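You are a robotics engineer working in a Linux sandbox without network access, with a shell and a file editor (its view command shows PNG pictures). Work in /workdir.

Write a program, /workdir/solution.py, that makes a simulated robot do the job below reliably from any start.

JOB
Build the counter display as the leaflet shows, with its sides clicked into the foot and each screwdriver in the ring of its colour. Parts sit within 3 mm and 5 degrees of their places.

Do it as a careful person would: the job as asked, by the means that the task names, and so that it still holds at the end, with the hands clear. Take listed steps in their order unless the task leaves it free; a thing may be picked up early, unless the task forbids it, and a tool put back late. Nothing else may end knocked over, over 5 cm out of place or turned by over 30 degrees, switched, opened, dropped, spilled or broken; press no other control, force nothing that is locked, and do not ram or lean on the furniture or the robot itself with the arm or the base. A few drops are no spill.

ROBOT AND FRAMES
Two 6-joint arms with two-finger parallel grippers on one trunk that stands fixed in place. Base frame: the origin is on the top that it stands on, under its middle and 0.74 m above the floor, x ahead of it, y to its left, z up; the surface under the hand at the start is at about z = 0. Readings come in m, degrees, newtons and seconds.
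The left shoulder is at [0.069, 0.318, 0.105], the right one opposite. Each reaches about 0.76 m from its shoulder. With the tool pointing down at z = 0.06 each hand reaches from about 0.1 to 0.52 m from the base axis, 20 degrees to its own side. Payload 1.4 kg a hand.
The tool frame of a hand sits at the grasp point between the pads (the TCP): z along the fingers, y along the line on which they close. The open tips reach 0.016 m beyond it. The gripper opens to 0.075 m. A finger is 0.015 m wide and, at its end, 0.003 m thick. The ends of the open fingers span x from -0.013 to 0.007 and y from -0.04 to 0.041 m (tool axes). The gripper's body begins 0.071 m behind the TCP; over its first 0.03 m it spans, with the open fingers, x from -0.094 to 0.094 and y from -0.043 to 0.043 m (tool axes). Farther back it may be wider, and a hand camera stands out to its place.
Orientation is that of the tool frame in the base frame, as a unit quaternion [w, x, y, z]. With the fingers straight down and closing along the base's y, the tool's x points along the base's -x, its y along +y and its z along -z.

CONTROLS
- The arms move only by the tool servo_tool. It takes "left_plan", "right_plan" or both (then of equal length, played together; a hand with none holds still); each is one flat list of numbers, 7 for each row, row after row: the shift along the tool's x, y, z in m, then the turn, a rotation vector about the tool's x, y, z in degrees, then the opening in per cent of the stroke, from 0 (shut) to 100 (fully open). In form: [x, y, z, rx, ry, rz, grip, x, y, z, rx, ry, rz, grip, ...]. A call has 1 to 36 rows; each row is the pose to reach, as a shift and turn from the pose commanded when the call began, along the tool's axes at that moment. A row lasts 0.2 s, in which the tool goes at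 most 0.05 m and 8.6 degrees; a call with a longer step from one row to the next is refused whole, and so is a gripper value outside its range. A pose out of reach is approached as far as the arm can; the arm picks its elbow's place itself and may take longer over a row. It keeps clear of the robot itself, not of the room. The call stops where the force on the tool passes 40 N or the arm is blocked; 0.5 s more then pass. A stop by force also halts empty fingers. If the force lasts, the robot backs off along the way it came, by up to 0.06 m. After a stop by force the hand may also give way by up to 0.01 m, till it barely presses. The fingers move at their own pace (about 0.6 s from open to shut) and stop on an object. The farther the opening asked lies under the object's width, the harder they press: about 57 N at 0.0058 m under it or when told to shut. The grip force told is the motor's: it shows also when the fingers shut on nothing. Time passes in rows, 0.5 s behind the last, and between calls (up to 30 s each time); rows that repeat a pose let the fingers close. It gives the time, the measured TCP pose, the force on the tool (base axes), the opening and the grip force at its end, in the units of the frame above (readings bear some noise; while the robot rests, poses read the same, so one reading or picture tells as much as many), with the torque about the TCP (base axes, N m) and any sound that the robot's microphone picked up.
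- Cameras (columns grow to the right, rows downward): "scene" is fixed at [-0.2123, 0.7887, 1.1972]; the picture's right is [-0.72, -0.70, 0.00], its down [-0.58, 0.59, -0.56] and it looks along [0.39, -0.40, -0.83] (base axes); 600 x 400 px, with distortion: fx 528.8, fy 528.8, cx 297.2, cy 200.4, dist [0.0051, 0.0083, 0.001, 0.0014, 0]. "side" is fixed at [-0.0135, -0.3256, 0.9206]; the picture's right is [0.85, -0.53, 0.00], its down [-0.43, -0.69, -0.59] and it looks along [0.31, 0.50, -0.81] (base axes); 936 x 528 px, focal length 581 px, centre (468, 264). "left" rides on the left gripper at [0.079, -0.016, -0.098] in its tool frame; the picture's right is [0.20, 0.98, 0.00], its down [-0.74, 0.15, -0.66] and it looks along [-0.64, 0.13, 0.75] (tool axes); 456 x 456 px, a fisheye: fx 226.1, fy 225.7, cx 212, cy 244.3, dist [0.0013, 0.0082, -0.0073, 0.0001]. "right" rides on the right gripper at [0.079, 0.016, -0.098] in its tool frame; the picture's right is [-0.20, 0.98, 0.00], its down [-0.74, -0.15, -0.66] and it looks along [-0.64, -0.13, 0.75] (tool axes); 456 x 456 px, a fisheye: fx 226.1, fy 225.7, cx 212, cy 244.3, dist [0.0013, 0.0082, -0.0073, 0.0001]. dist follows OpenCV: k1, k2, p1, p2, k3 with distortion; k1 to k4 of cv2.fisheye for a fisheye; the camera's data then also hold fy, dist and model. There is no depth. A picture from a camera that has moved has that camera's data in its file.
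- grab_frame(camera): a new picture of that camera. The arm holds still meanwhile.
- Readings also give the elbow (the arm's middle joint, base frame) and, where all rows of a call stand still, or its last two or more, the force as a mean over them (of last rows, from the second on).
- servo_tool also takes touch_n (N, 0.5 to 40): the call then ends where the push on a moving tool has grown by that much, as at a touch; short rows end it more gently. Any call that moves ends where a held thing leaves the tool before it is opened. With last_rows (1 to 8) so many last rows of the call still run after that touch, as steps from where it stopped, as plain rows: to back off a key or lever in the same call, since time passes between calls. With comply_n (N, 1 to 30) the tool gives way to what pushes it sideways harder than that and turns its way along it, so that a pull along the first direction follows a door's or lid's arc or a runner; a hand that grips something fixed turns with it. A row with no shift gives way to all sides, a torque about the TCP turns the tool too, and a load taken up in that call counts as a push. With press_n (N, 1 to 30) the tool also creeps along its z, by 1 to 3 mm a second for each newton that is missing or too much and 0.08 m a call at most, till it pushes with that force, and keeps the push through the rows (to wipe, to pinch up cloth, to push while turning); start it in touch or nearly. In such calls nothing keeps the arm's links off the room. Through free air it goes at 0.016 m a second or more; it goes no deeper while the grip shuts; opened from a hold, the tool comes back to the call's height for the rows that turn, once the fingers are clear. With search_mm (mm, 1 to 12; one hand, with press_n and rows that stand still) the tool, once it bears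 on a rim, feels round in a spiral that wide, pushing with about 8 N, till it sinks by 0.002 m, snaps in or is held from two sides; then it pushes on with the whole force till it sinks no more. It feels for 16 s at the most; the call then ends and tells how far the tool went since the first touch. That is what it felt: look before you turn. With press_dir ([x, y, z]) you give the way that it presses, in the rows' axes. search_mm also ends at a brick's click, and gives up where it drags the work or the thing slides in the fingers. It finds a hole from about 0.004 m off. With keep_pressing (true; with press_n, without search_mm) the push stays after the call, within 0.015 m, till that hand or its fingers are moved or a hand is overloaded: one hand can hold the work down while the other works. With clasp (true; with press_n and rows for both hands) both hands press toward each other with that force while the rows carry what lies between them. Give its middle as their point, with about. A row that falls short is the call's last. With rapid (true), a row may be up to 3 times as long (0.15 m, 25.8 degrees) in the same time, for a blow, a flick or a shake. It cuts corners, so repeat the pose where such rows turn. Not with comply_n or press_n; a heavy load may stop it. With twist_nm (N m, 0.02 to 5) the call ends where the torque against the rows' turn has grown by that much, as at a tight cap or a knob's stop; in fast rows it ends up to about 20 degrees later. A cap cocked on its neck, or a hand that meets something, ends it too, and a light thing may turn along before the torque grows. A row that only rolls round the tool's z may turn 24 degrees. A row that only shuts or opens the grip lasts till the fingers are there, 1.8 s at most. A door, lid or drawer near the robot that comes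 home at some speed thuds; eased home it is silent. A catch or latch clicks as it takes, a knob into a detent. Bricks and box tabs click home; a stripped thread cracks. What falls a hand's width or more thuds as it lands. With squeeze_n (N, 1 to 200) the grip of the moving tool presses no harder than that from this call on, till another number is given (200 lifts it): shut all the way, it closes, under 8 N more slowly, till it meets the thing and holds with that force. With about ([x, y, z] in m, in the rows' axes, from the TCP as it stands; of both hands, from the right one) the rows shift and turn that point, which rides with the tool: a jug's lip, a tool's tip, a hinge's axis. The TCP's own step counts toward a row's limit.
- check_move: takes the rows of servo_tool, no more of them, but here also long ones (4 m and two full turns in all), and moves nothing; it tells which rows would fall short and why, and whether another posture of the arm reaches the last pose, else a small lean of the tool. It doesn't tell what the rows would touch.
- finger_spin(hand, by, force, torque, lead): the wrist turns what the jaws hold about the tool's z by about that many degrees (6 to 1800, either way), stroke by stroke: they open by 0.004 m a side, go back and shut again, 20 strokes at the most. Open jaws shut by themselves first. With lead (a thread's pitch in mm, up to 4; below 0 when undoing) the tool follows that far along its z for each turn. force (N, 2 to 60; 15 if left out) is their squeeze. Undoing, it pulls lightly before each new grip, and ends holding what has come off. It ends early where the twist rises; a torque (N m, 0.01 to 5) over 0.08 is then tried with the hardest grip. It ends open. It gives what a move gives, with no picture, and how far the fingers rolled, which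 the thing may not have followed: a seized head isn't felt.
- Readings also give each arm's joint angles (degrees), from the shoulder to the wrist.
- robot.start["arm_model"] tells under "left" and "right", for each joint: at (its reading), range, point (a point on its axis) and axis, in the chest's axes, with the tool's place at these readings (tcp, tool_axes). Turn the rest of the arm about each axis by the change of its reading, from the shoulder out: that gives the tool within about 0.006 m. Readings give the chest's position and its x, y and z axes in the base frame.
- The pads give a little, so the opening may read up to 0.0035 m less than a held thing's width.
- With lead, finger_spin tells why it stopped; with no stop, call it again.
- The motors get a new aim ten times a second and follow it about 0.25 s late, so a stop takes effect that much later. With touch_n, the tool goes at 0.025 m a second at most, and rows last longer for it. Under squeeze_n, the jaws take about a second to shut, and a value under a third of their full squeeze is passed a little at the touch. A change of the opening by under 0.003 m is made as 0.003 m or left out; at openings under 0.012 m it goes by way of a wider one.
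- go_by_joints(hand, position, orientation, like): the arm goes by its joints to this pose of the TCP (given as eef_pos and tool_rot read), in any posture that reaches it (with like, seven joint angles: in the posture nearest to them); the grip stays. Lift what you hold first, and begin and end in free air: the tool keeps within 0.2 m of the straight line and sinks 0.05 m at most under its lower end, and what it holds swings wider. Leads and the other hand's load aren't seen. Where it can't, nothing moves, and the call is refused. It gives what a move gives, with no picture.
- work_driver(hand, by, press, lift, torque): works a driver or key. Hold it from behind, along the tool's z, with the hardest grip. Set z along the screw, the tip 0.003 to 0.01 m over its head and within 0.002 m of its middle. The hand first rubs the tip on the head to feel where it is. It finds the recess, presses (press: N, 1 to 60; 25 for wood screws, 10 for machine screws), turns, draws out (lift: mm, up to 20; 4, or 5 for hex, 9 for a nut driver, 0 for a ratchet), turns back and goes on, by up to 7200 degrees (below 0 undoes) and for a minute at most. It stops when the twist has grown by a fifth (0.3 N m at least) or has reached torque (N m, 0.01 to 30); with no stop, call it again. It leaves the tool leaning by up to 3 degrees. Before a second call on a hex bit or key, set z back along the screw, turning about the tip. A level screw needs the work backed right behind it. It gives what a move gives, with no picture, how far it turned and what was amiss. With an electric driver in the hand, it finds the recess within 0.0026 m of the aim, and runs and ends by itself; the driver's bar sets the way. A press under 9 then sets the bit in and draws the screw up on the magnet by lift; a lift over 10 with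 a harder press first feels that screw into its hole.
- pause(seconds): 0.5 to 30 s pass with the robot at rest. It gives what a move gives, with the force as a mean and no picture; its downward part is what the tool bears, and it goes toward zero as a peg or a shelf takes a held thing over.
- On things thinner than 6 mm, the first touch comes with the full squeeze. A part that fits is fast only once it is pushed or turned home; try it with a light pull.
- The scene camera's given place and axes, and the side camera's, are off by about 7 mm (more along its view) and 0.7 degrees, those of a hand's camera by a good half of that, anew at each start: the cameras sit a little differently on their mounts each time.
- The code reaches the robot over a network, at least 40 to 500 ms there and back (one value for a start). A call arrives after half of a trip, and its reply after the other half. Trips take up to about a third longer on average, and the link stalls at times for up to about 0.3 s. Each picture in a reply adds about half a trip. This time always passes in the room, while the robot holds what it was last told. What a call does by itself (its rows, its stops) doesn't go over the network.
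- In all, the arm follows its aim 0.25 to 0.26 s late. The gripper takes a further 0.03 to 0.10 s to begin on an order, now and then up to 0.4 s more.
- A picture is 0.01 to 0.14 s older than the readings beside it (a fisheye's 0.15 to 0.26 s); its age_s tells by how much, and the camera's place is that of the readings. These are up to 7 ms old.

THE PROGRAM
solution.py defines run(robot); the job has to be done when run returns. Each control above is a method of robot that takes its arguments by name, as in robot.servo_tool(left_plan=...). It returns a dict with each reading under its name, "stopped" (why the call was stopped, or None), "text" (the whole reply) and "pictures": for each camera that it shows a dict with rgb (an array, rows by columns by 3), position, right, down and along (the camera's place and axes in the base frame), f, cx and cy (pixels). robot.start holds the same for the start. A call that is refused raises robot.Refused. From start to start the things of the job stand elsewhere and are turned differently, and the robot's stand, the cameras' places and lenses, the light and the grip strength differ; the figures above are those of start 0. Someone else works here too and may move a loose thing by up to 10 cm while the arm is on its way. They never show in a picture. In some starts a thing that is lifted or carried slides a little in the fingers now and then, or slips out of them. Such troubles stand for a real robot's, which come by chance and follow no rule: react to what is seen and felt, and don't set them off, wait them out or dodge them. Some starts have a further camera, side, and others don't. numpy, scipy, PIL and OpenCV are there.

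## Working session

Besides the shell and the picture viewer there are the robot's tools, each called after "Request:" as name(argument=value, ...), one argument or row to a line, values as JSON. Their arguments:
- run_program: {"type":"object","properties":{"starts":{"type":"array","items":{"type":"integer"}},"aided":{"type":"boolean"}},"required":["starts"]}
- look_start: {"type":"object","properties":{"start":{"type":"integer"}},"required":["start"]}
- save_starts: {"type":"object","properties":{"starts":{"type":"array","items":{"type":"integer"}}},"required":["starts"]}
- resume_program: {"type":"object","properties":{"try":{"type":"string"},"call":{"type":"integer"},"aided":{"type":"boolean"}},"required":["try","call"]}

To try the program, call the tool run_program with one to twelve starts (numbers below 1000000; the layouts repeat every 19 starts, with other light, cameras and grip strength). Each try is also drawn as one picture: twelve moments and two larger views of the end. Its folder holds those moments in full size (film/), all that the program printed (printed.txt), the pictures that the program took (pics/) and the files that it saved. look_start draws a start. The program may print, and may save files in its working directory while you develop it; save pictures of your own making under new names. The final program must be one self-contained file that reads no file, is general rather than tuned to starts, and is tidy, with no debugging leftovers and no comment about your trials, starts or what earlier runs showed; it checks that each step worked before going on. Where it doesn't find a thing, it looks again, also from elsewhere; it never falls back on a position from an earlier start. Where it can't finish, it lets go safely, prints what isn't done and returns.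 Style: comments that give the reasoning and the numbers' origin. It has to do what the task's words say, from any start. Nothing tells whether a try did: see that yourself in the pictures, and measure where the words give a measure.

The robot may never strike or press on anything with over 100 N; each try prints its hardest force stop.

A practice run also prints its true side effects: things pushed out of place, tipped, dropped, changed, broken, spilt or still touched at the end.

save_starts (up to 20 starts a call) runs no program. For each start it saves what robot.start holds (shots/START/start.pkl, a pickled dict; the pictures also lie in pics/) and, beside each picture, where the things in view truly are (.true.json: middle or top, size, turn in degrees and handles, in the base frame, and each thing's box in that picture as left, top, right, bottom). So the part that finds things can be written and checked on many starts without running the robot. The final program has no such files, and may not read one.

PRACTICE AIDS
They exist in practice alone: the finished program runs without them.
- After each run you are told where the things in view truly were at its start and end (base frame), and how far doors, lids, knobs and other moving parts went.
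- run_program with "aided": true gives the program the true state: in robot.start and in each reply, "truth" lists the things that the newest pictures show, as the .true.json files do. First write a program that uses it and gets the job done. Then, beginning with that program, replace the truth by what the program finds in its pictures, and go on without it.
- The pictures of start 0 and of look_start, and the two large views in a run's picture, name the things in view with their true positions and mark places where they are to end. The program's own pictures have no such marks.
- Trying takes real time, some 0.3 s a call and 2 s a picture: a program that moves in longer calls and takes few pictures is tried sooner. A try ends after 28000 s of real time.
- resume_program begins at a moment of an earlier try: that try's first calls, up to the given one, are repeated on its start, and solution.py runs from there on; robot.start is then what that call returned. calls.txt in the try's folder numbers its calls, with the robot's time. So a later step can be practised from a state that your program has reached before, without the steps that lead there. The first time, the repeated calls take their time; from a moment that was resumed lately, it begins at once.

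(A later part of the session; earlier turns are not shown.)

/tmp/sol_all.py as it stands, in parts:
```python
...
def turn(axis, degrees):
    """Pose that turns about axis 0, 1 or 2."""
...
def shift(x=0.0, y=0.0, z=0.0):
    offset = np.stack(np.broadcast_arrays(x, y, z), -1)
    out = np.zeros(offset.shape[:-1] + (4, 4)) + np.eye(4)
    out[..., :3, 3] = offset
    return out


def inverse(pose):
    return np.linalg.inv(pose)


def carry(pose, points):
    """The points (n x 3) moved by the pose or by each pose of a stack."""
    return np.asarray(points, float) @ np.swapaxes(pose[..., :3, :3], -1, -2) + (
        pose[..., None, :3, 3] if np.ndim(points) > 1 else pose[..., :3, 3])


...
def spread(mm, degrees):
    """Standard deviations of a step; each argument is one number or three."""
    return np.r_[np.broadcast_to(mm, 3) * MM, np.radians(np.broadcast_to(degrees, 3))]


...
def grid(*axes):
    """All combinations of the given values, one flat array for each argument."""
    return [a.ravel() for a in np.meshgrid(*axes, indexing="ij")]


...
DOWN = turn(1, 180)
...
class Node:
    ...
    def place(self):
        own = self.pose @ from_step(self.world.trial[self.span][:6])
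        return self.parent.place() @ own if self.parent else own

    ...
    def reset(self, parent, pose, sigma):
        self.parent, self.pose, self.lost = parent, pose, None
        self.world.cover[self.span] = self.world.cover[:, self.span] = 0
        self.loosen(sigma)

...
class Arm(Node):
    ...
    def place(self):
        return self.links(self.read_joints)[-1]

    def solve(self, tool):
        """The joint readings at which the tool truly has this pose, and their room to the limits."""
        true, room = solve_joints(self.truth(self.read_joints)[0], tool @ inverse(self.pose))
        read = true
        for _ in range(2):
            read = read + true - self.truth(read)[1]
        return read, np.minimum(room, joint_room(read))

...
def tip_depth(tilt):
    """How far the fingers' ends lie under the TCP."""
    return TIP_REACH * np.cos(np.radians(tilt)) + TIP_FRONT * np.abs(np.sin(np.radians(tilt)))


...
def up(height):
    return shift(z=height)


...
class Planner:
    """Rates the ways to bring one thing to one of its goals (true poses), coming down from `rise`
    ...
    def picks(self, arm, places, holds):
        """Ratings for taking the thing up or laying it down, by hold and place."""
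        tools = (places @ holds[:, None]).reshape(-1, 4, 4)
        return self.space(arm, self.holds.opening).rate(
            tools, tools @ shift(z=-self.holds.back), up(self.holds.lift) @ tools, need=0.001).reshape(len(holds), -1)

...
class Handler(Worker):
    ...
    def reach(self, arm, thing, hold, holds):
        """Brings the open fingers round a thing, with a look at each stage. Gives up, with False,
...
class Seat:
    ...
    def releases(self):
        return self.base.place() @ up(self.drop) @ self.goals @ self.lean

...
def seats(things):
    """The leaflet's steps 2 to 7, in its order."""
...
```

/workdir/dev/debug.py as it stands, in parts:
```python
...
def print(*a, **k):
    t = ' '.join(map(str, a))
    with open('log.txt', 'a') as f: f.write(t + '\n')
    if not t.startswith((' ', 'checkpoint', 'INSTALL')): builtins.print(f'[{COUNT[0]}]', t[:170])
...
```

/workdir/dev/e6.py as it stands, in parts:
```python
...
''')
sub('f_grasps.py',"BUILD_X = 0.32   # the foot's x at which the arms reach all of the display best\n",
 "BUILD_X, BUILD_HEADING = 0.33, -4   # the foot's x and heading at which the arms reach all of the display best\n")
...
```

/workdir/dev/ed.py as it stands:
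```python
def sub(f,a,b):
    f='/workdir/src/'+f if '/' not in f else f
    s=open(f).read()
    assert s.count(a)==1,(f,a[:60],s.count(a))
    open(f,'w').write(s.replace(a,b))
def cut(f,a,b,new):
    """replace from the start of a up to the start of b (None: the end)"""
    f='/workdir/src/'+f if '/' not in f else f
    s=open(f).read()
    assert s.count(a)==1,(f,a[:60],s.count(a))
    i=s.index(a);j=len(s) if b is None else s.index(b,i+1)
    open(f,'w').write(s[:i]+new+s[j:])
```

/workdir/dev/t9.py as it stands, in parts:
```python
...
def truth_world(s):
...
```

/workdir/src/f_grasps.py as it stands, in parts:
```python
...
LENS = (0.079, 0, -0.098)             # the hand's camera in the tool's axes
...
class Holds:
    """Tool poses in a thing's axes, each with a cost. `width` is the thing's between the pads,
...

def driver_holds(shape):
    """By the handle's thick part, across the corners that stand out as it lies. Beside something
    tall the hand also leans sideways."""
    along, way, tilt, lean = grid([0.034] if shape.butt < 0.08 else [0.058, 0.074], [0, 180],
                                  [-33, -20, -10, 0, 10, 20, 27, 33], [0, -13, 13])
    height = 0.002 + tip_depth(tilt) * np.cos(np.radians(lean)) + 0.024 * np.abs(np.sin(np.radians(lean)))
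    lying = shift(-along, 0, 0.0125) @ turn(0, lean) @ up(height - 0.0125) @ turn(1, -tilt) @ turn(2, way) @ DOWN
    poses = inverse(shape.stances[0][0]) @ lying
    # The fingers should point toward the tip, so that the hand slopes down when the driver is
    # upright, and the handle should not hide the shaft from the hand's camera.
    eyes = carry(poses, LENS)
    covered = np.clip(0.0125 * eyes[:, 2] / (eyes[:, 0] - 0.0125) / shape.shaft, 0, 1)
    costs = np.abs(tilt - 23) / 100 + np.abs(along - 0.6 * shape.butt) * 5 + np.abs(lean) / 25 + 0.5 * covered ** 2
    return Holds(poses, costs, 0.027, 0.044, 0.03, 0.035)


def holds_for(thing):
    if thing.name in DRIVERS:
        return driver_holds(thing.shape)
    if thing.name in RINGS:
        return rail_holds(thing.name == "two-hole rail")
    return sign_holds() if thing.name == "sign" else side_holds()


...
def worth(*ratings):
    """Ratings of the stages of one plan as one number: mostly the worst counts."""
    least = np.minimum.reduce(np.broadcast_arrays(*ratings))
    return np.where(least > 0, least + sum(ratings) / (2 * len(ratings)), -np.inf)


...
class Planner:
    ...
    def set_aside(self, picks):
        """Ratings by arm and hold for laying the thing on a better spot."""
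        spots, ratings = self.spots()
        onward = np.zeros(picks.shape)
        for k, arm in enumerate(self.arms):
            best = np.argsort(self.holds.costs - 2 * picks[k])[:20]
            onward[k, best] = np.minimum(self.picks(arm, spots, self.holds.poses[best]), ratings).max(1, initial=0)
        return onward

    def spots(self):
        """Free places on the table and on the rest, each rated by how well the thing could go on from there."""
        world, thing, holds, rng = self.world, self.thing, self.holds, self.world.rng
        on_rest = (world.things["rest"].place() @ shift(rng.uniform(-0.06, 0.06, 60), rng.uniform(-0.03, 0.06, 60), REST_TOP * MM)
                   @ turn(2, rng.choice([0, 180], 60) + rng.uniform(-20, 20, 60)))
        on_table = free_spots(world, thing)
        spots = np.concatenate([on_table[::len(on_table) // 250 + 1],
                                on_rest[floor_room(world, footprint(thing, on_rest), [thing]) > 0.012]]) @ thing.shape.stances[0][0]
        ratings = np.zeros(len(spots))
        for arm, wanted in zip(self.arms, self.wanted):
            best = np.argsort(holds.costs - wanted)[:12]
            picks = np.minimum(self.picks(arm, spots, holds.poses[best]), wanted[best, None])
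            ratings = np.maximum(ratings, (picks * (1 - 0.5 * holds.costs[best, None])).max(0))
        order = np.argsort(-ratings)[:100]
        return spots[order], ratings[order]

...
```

```bash
cd /workdir/dev; cat > t61.py <<'E'
from t23 import *
s=int(sys.argv[1]);name=sys.argv[2]+' driver'
w=truth_world(s);T=w.things
for seat in w.__class__ and seats(T):
    if seat.part.name==name: break
    seat.part.reset(seat.base,seat.goal,spread(.1,.1))
P=Planner(w.world,seat.part,seat.releases(),seat.rise);shape=seat.part.shape
along, way, tilt, lean = grid([0.024,0.034,.045], [0, 180],np.arange(-48,49,4), np.arange(-28,29,7))
height = 0.002 + tip_depth(tilt) * np.cos(np.radians(lean)) + 0.024 * np.abs(np.sin(np.radians(lean)))
lying = shift(-along, 0, 0.0125) @ turn(0, lean) @ up(height - 0.0125) @ turn(1, -tilt) @ turn(2, way) @ DOWN
poses = inverse(shape.stances[0][0]) @ lying
for arm in w.arms.values():
    r=P.picks(arm,seat.part.place(),poses)[:,0]
    q,room=arm.solve(seat.part.place()@poses)
    for k in np.argsort(-r)[:14]: print(arm.name,along[k],way[k],tilt[k],lean[k],r[k].round(2),q[k].round(),room[k].round(1))
E
python3 t61.py 18 orange; grep -n "def driver_shape" -A40 ../src/b_shapes.py
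```

```text
left 0.024 0 -36 -28 0.38 [-28.  16. 133.  74.  -5.  47.] 13.6
left 0.024 0 -32 -28 0.31 [-26.  13. 134.  74.  -4.  49.] 14.2
left 0.024 0 -28 -28 0.18 [-23.  11. 134.  73.  -2.  51.] 14.6
left 0.024 0 -36 -21 0.07 [-31.  13. 136.  72.  -7.  41.] 16.2
left 0.024 0 -24 -28 0.04 [-21.   8. 135.  73.  -0.  53.] 15.1
left 0.024 0 -32 -21 0.03 [-29.   9. 137.  71.  -6.  43.] 16.8
left 0.024 180 28 14 -0.0 [ 82. -27. 159.  66.  25. -22.] 2.0
left 0.034 180 24 14 -0.01 [ 83. -30. 159.  67.  23. -22.] 1.9
left 0.034 0 44 -21 -0.01 [ 45.  -7. 144.  79.  32. 116.] 1.9
left 0.045 180 24 28 -0.01 [105. -24. 159.  68.  28.   6.] 1.9
left 0.024 0 40 -7 -0.02 [ 44. -26. 152.  76.  34. 116.] 1.8
left 0.024 0 -28 -21 -0.04 [-27.   6. 137.  71.  -4.  45.] 17.4
left 0.034 180 28 28 -0.05 [103. -21. 160.  68.  29.   5.] 1.5
left 0.034 180 -32 -21 -0.07 [  -5.   -8.  141.   80.  -20. -117.] 1.3
right 0.024 180 -48 -7 0.45 [ 75.  56.  53.  30. -31. -23.] 14.0
right 0.024 180 -44 0 0.42 [ 77.  55.  53.  32. -23. -27.] 14.0
right 0.024 180 -48 -14 0.25 [ 73.  62.  42.  38. -36. -20.] 8.5
right 0.024 180 -40 0 0.22 [ 78.  60.  42.  41. -21. -28.] 8.7
right 0.024 180 -44 -7 0.2 [ 75.  61.  42.  40. -29. -24.] 8.4
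right 0.024 180 -48 0 0.13 [ 76.  52.  61.  23. -26. -26.] 18.2
right 0.024 180 -24 21 -0.19 [ 86.  67.  25.  55.   7. -32.] 0.1
right 0.024 180 -28 14 -0.22 [ 83.  67.  25.  55.  -2. -31.] -0.2
right 0.024 180 -20 28 -0.22 [ 89.  68.  25.  55.  16. -33.] -0.2
right 0.034 180 -40 0 -0.25 [ 78.  64.  34.  45. -21. -27.] 4.7
right 0.034 180 -44 0 -0.25 [ 78.  58.  48.  34. -23. -26.] 11.3
right 0.024 180 -32 7 -0.26 [ 81.  68.  24.  56. -11. -30.] -0.6
right 0.024 180 -36 0 -0.26 [ 78.  69.  24.  55. -19. -28.] -0.6
right 0.024 180 -48 -21 -0.27 [ 72.  71.  24.  50. -42. -18.] -0.7
184:def driver_shape(colour, stubby):
185-    """z runs from the handle's front face toward its butt; lying on a flat, x is up."""
186-    butt, shaft, blade, radius = (56, 40, 13, 3.0) if stubby else (100, 100, 12, 2.75)
187-    handle = [(0, 9.2), (0.06 * butt, 14.4), (0.12 * butt, 14.4), (0.3 * butt, 11), (0.52 * butt, 14.4), (butt - 7, 14.4)]
188-    shape = Shape()
189-    shape.shaft, shape.butt, shape.shrink = shaft * MM, butt * MM, 5 * MM
190-    shape.stances = [(shift(z=12.5 * MM) @ turn(1, -90), spread(0.3, (2, 0.5, 0)))]
191-    rings = shape.loft(handle, 6, colour)
192-    for k in range(6):
193-        for ring, inner, kind in ((rings[0], rings[1], RIM), (rings[-1], rings[-2], PRINT)):
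194-            along = ring[k] - ring[k - 1]
195-            face = np.cross(along, (inner[k] - ring[k]) * (1 if kind == RIM else -1))
196-            shape.edge(ring[k - 1], ring[k], face, (0, 0, -1 if kind == RIM else 1), colour, kind, 3)
197-    shape.loft([(blade - shaft, radius), (0, radius)], 12, STEEL, 4)
198-    shape.loft([(1 - shaft, radius - 0.8), (blade - shaft, radius - 0.4)], 12, BLACK, 2)
199-    shape.box((-12.5, -14.4, 0), (12.5, 14.4, butt))
200-    shape.box((-radius, -radius, -shaft), (radius, radius, 0))
201-    for z in np.linspace(6, butt - 13, 6):
202-        shape.probe(0, [-7, 7], z, colour)
203-        shape.probe(0, [-22, 22], z, colour, -1)
204-    shape.probe(0, [-7, 7], [-14, butt + 8], colour, -1)
205-    return shape
206-
207-
208-LEAFLET_LEAN = 26.8   # an A3 sheet (297 mm) that stands 265 mm high
209-
210-
211-def leaflet_shape():
212-    """The origin lies at the middle of the lower edge, z up the sheet, x into it."""
213-    shape = Shape()
214-    shape.outline([(0, 210, 1), (0, -210, 1), (0, -210, 297), (0, 210, 297)], (-1, 0, 0), PAPER, PRINT, 8)
215-    shape.stances = [(turn(1, LEAFLET_LEAN), spread(1, (0.2, 1, 0)))]
216-    shape.proof = 0.45   # it hardly stands out from the wall
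217-    shape.box((0, -210, 0), (3, 210, 297))
218-    shape.probe(0, [-195, -10, 20, 195], [8, 40, 80], PAPER)
219-    shape.probe(0, np.linspace(-190, 190, 7), -14, PAPER, -1)
220-    shape.probe(0, [-224, 224], [10, 40], PAPER, -1)
221-    shape.probe(0, np.linspace(-155, -45, 5), 76, PURPLE)
222-    shape.probe(0, [-150, -50], 30, WOOD)
223-    shape.probe(0, np.linspace(-155, -45, 5), [7, 105], PURPLE, -1)
224-    return shape
```

```bash
cd /workdir/dev; python3 - <<'E'
from ed import *
cut('f_grasps','def driver_holds(shape):','def holds_for(thing):','''def driver_holds(shape):
    """By the handle's thick part, across the corners that stand out as it lies. Beside something
    tall the hand also leans sideways. The steepest tilts are for the very end of an arm's reach."""
    along, way, tilt, lean = grid([0.031] if shape.butt < 0.08 else [0.055, 0.071], [0, 180],
                                  [-46, -33, -20, -10, 0, 10, 20, 27, 33, 46], [0, -13, 13, -26, 26])
    height = 0.002 + tip_depth(tilt) * np.cos(np.radians(lean)) + 0.024 * np.abs(np.sin(np.radians(lean)))
    lying = (shift(-along, 0, 0.0125) @ turn(0, lean) @ turn(1, -tilt)
             @ up((height - 0.0125) / np.cos(np.radians(tilt))) @ turn(2, way) @ DOWN)
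    poses = inverse(shape.stances[0][0]) @ lying
    # The fingers should point toward the tip, so that the hand slopes down when the driver is
    # upright, and the handle should not hide the shaft from the hand's camera.
    eyes = carry(poses, LENS)
    covered = np.clip(0.0125 * eyes[:, 2] / (eyes[:, 0] - 0.0125) / shape.shaft, 0, 1)
    costs = (np.abs(tilt - 23) / 100 + np.abs(along - 0.55 * shape.butt) * 5 + np.abs(lean) / 25 + 0.5 * covered ** 2
             + (np.abs(tilt) > 40) + (np.abs(lean) > 20))
    return Holds(poses, costs, 0.027, 0.044, 0.03, 0.035)


''')
E
cat ed.py; grep -n "def holds_for" -B8 -A3 ../src/f_grasps.py; (python3 t23.py 18 0 1 3 4 6 7 8 9 > /tmp/a.out 2>&1 &); python3 t23.py 10 11 12 13 14 15 16 17; cat /tmp/a.out
```

```text
def sub(f,a,b):
    f='/workdir/src/'+f if '/' not in f else f
    s=open(f).read()
    assert s.count(a)==1,(f,a[:60],s.count(a))
    open(f,'w').write(s.replace(a,b))
def cut(f,a,b,new):
    """replace from the start of a up to the start of b (None: the end)"""
    f='/workdir/src/'+f if '/' not in f else f
    s=open(f).read()
    assert s.count(a)==1,(f,a[:60],s.count(a))
    i=s.index(a);j=len(s) if b is None else s.index(b,i+1)
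    open(f,'w').write(s[:i]+new+s[j:])
73-    # The fingers should point toward the tip, so that the hand slopes down when the driver is
74-    # upright, and the handle should not hide the shaft from the hand's camera.
75-    eyes = carry(poses, LENS)
76-    covered = np.clip(0.0125 * eyes[:, 2] / (eyes[:, 0] - 0.0125) / shape.shaft, 0, 1)
77-    costs = np.abs(tilt - 23) / 100 + np.abs(along - 0.6 * shape.butt) * 5 + np.abs(lean) / 25 + 0.5 * covered ** 2
78-    return Holds(poses, costs, 0.027, 0.044, 0.03, 0.035)
79-
80-
81:def holds_for(thing):
82-    if thing.name in DRIVERS:
83-        return driver_holds(thing.shape)
84-    if thing.name in RINGS:
10  fir:l1.0(24,a14,e24) sec:r1.0(29,a17,e25) thr:l0.4(32,a45,e34) two:l1.0(33,a54,e10) sig:r0.3(21,a1,e12) yel:l0.6(23,a6,e29) blu:l0.6(30,a5,e34) red:l~0.8(35,a9,e40) ora:l0.4(19,a21,e27) gre:l1.0(28,a2,e24) route 11s all 58s
11  fir:r1.0(28,a13,e25) sec:r1.0(29,a27,e33) thr:l1.0(23,a1,e5) two:r1.0(31,a52,e24) sig:r>l1.0(25,a27,e31) yel:r1.0(34,a20,e29) blu:l0.7(27,a26,e34) red:l1.0(26,a6,e26) ora:l1.0(20,a12,e25) gre:l_l1.0(22,a9,e13) route 7s all 55s
12  fir:l1.0(26,a13,e22) sec:l1.0(25,a16,e23) thr:l1.0(24,a12,e5) two:l1.0(31,a45,e20) sig:l>r1.0(20,a1,e13) yel:l~0.9(28,a4,e24) blu:l0.5(23,a2,e42) red:l~0.8(23,a21,e34) ora:l0.9(23,a3,e13) gre:l0.9(20,a7,e21) route 5s all 55s
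13  fir:l1.0(26,a11,e23) sec:l1.0(28,a10,e27) thr:l1.0(27,a30,e12) two:l1.0(36,a57,e23) sig:l>r1.0(22,a14,e28) yel:l~1.0(26,a21,e32) blu:l_l1.0(24,a6,e39) red:l0.9(26,a3,e28) ora:l_l1.0(22,a3,e14) gre:l0.9(20,a1,e22) route 7s all 55s
14  fir:l1.0(27,a11,e29) sec:r1.0(28,a12,e31) thr:l1.0(27,a29,e22) two:l1.0(27,a44,e19) sig:r>l>r0.8(22,a2,e11) yel:l0.8(27,a2,e21) blu:l0.5(34,a18,e29) red:l0.8(23,a3,e38) ora:l1.0(21,a6,e24) gre:l1.0(25,a8,e31) route 4s all 42s
15  fir:l1.0(24,a11,e21) sec:l1.0(29,a6,e29) thr:l0.6(25,a40,e7) two:l1.0(28,a53,e17) sig:l>r1.0(22,a9,e27) yel:l1.0(27,a8,e24) blu:l0.8(25,a0,e39) red:l0.6(25,a7,e32) ora:l_r1.0(28,a14,e24) gre:l0.6(25,a8,e32) route 3s all 44s
16  fir:l1.0(25,a13,e20) sec:l1.0(29,a9,e29) thr:l1.0(29,a36,e7) two:l1.0(31,a36,e15) sig:l>r1.0(26,a27,e26) yel:l0.9(22,a4,e37) blu:l0.6(23,a6,e38) red:l0.6(30,a2,e31) ora:l_l1.0(21,a2,e34) gre:l0.5(25,a19,e20) route 2s all 38s
17  fir:l1.0(26,a13,e22) sec:r1.0(27,a10,e21) thr:l1.0(23,a8,e5) two:r_l1.0(30,a37,e21) sig:r>l>r1.0(28,a21,e20) yel:l~0.8(27,a16,e27) blu:l0.6(34,a8,e21) red:l~1.0(38,a12,e36) ora:l1.0(21,a4,e30) gre:l1.0(22,a9,e15) route 4s all 51s
18  fir:r1.0(27,a12,e22) sec:r1.0(27,a17,e29) thr:l1.0(28,a29,e26) two:l_l1.0(30,a27,e23) sig:r>l1.0(24,a32,e33) yel:r1.0(27,a7,e28) blu:l0.8(33,a19,e32) red:l~1.0(33,a25,e32) ora:FAIL(no hand can take the orange driver where it is) gre:l~1.0(24,a3,e24) route 4s all 39s
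0  fir:l1.0(25,a10,e22) sec:r1.0(28,a9,e24) thr:l1.0(27,a31,e24) two:l0.4(19,a24,e2) sig:r>l>r1.0(20,a11,e12) yel:l0.8(24,a4,e23) blu:l0.5(28,a4,e32) red:l0.8(23,a0,e43) ora:l1.0(20,a7,e18) gre:l1.0(26,a12,e18) route 6s all 56s
1  fir:l1.0(27,a15,e22) sec:l1.0(29,a23,e29) thr:l1.0(35,a42,e16) two:l1.0(33,a46,e23) sig:l>r1.0(21,a2,e11) yel:l~0.6(22,a10,e36) blu:l0.6(28,a1,e40) red:l0.7(30,a9,e25) ora:l_l1.0(21,a1,e28) gre:l1.0(26,a12,e17) route 2s all 38s
3  fir:l1.0(25,a15,e23) sec:r1.0(29,a14,e25) thr:l0.9(25,a18,e15) two:l1.0(22,a40,e10) sig:r1.0(24,a10,e26) yel:l0.4(25,a3,e27) blu:l0.8(21,a2,e28) red:l0.7(22,a2,e33) ora:l1.0(20,a13,e18) gre:l1.0(24,a3,e23) route 4s all 47s
4  fir:l1.0(26,a15,e22) sec:l1.0(26,a14,e22) thr:l0.9(32,a29,e19) two:l1.0(28,a33,e22) sig:l>r1.0(23,a16,e34) yel:l0.9(38,a26,e28) blu:l0.9(24,a3,e33) red:l0.8(29,a4,e31) ora:l_l1.0(21,a5,e32) gre:l0.3(24,a5,e20) route 3s all 43s
6  fir:l1.0(25,a12,e22) sec:l1.0(29,a20,e30) thr:l_l0.8(31,a27,e15) two:l1.0(25,a32,e6) sig:l>r1.0(28,a28,e37) yel:l0.5(37,a20,e26) blu:l~0.9(23,a19,e35) red:l0.6(32,a0,e36) ora:l_l1.0(21,a5,e20) gre:l1.0(25,a11,e23) route 4s all 48s
7  fir:r1.0(28,a10,e26) sec:r1.0(27,a10,e26) thr:l1.0(27,a30,e26) two:r1.0(29,a42,e22) sig:r>l1.0(20,a6,e13) yel:r~0.9(29,a13,e28) blu:l0.7(30,a19,e29) red:l~1.0(26,a15,e29) ora:l0.8(20,a3,e29) gre:l1.0(23,a0,e21) route 10s all 49s
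8  fir:l1.0(28,a13,e20) sec:l1.0(28,a11,e25) thr:l0.8(32,a27,e16) two:l1.0(31,a33,e26) sig:l>r1.0(21,a15,e30) yel:l0.6(35,a19,e28) blu:l0.7(24,a0,e24) red:l0.6(29,a7,e32) ora:l_l1.0(26,a14,e14) gre:l_l1.0(23,a15,e18) route 6s all 46sTraceback (most recent call last):
  File "<stdin>", line 2, in <module>
  File "/workdir/dev/ed.py", line 9, in cut
    s=open(f).read()
      ~~~~^^^
FileNotFoundError: [Errno 2] No such file or directory: '/workdir/src/f_grasps'
```

```bash
cd /workdir/dev; python3 - <<'E' && python3 t23.py 18
from ed import *
cut('f_grasps.py','def driver_holds(shape):','def holds_for(thing):','''def driver_holds(shape):
    """By the handle's thick part, across the corners that stand out as it lies. Beside something
    tall the hand also leans sideways. The steepest tilts are for the very end of an arm's reach."""
    along, way, tilt, lean = grid([0.031] if shape.butt < 0.08 else [0.055, 0.071], [0, 180],
                                  [-46, -33, -20, -10, 0, 10, 20, 27, 33, 46], [0, -13, 13, -26, 26])
    height = 0.002 + tip_depth(tilt) * np.cos(np.radians(lean)) + 0.024 * np.abs(np.sin(np.radians(lean)))
    lying = (shift(-along, 0, 0.0125) @ turn(0, lean) @ turn(1, -tilt)
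             @ up((height - 0.0125) / np.cos(np.radians(tilt))) @ turn(2, way) @ DOWN)
    poses = inverse(shape.stances[0][0]) @ lying
    # The fingers should point toward the tip, so that the hand slopes down when the driver is
    # upright, and the handle should not hide the shaft from the hand's camera.
    eyes = carry(poses, LENS)
    covered = np.clip(0.0125 * eyes[:, 2] / (eyes[:, 0] - 0.0125) / shape.shaft, 0, 1)
    costs = (np.abs(tilt - 23) / 100 + np.abs(along - 0.55 * shape.butt) * 5 + np.abs(lean) / 25 + 0.5 * covered ** 2
             + (np.abs(tilt) > 40) + (np.abs(lean) > 20))
    return Holds(poses, costs, 0.027, 0.044, 0.03, 0.035)


''')
E
```

```text
18  fir:r1.0(27,a12,e22) sec:r1.0(27,a17,e29) thr:l1.0(28,a29,e26) two:l_l1.0(30,a27,e23) sig:r>l1.0(24,a32,e33) yel:r1.0(27,a9,e31) blu:l0.8(31,a24,e32) red:l~1.0(33,a24,e29) ora:r_l1.0(20,a3,e21) gre:l~1.0(23,a1,e20) route 4s all 55s
```

```bash
cd /workdir/dev; python3 - <<'E' && python3 t23.py 18 && cd .. && dev/build.sh dev/x0.py && echo built
from ed import *
sub('f_grasps.py','best = np.argsort(self.holds.costs - 2 * picks[k])[:20]','best = np.argsort(self.holds.costs - worth(picks[k]))[:20]')
sub('f_grasps.py','best = np.argsort(holds.costs - wanted)[:12]','best = np.argsort(holds.costs - worth(wanted))[:12]')
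sub('f_grasps.py','(picks * (1 - 0.5 * holds.costs[best, None])).max(0)','(picks / (1 + 0.7 * holds.costs[best, None])).max(0)')
E
```

```text
18  fir:r1.0(27,a12,e22) sec:r1.0(27,a17,e29) thr:l1.0(28,a29,e26) two:l_l1.0(30,a27,e23) sig:r>l1.0(24,a32,e33) yel:r1.0(27,a9,e31) blu:l0.8(31,a24,e32) red:l~1.0(33,a24,e29) ora:r_l1.0(20,a3,e21) gre:l~1.0(23,a1,e20) route 4s all 59s
built
```

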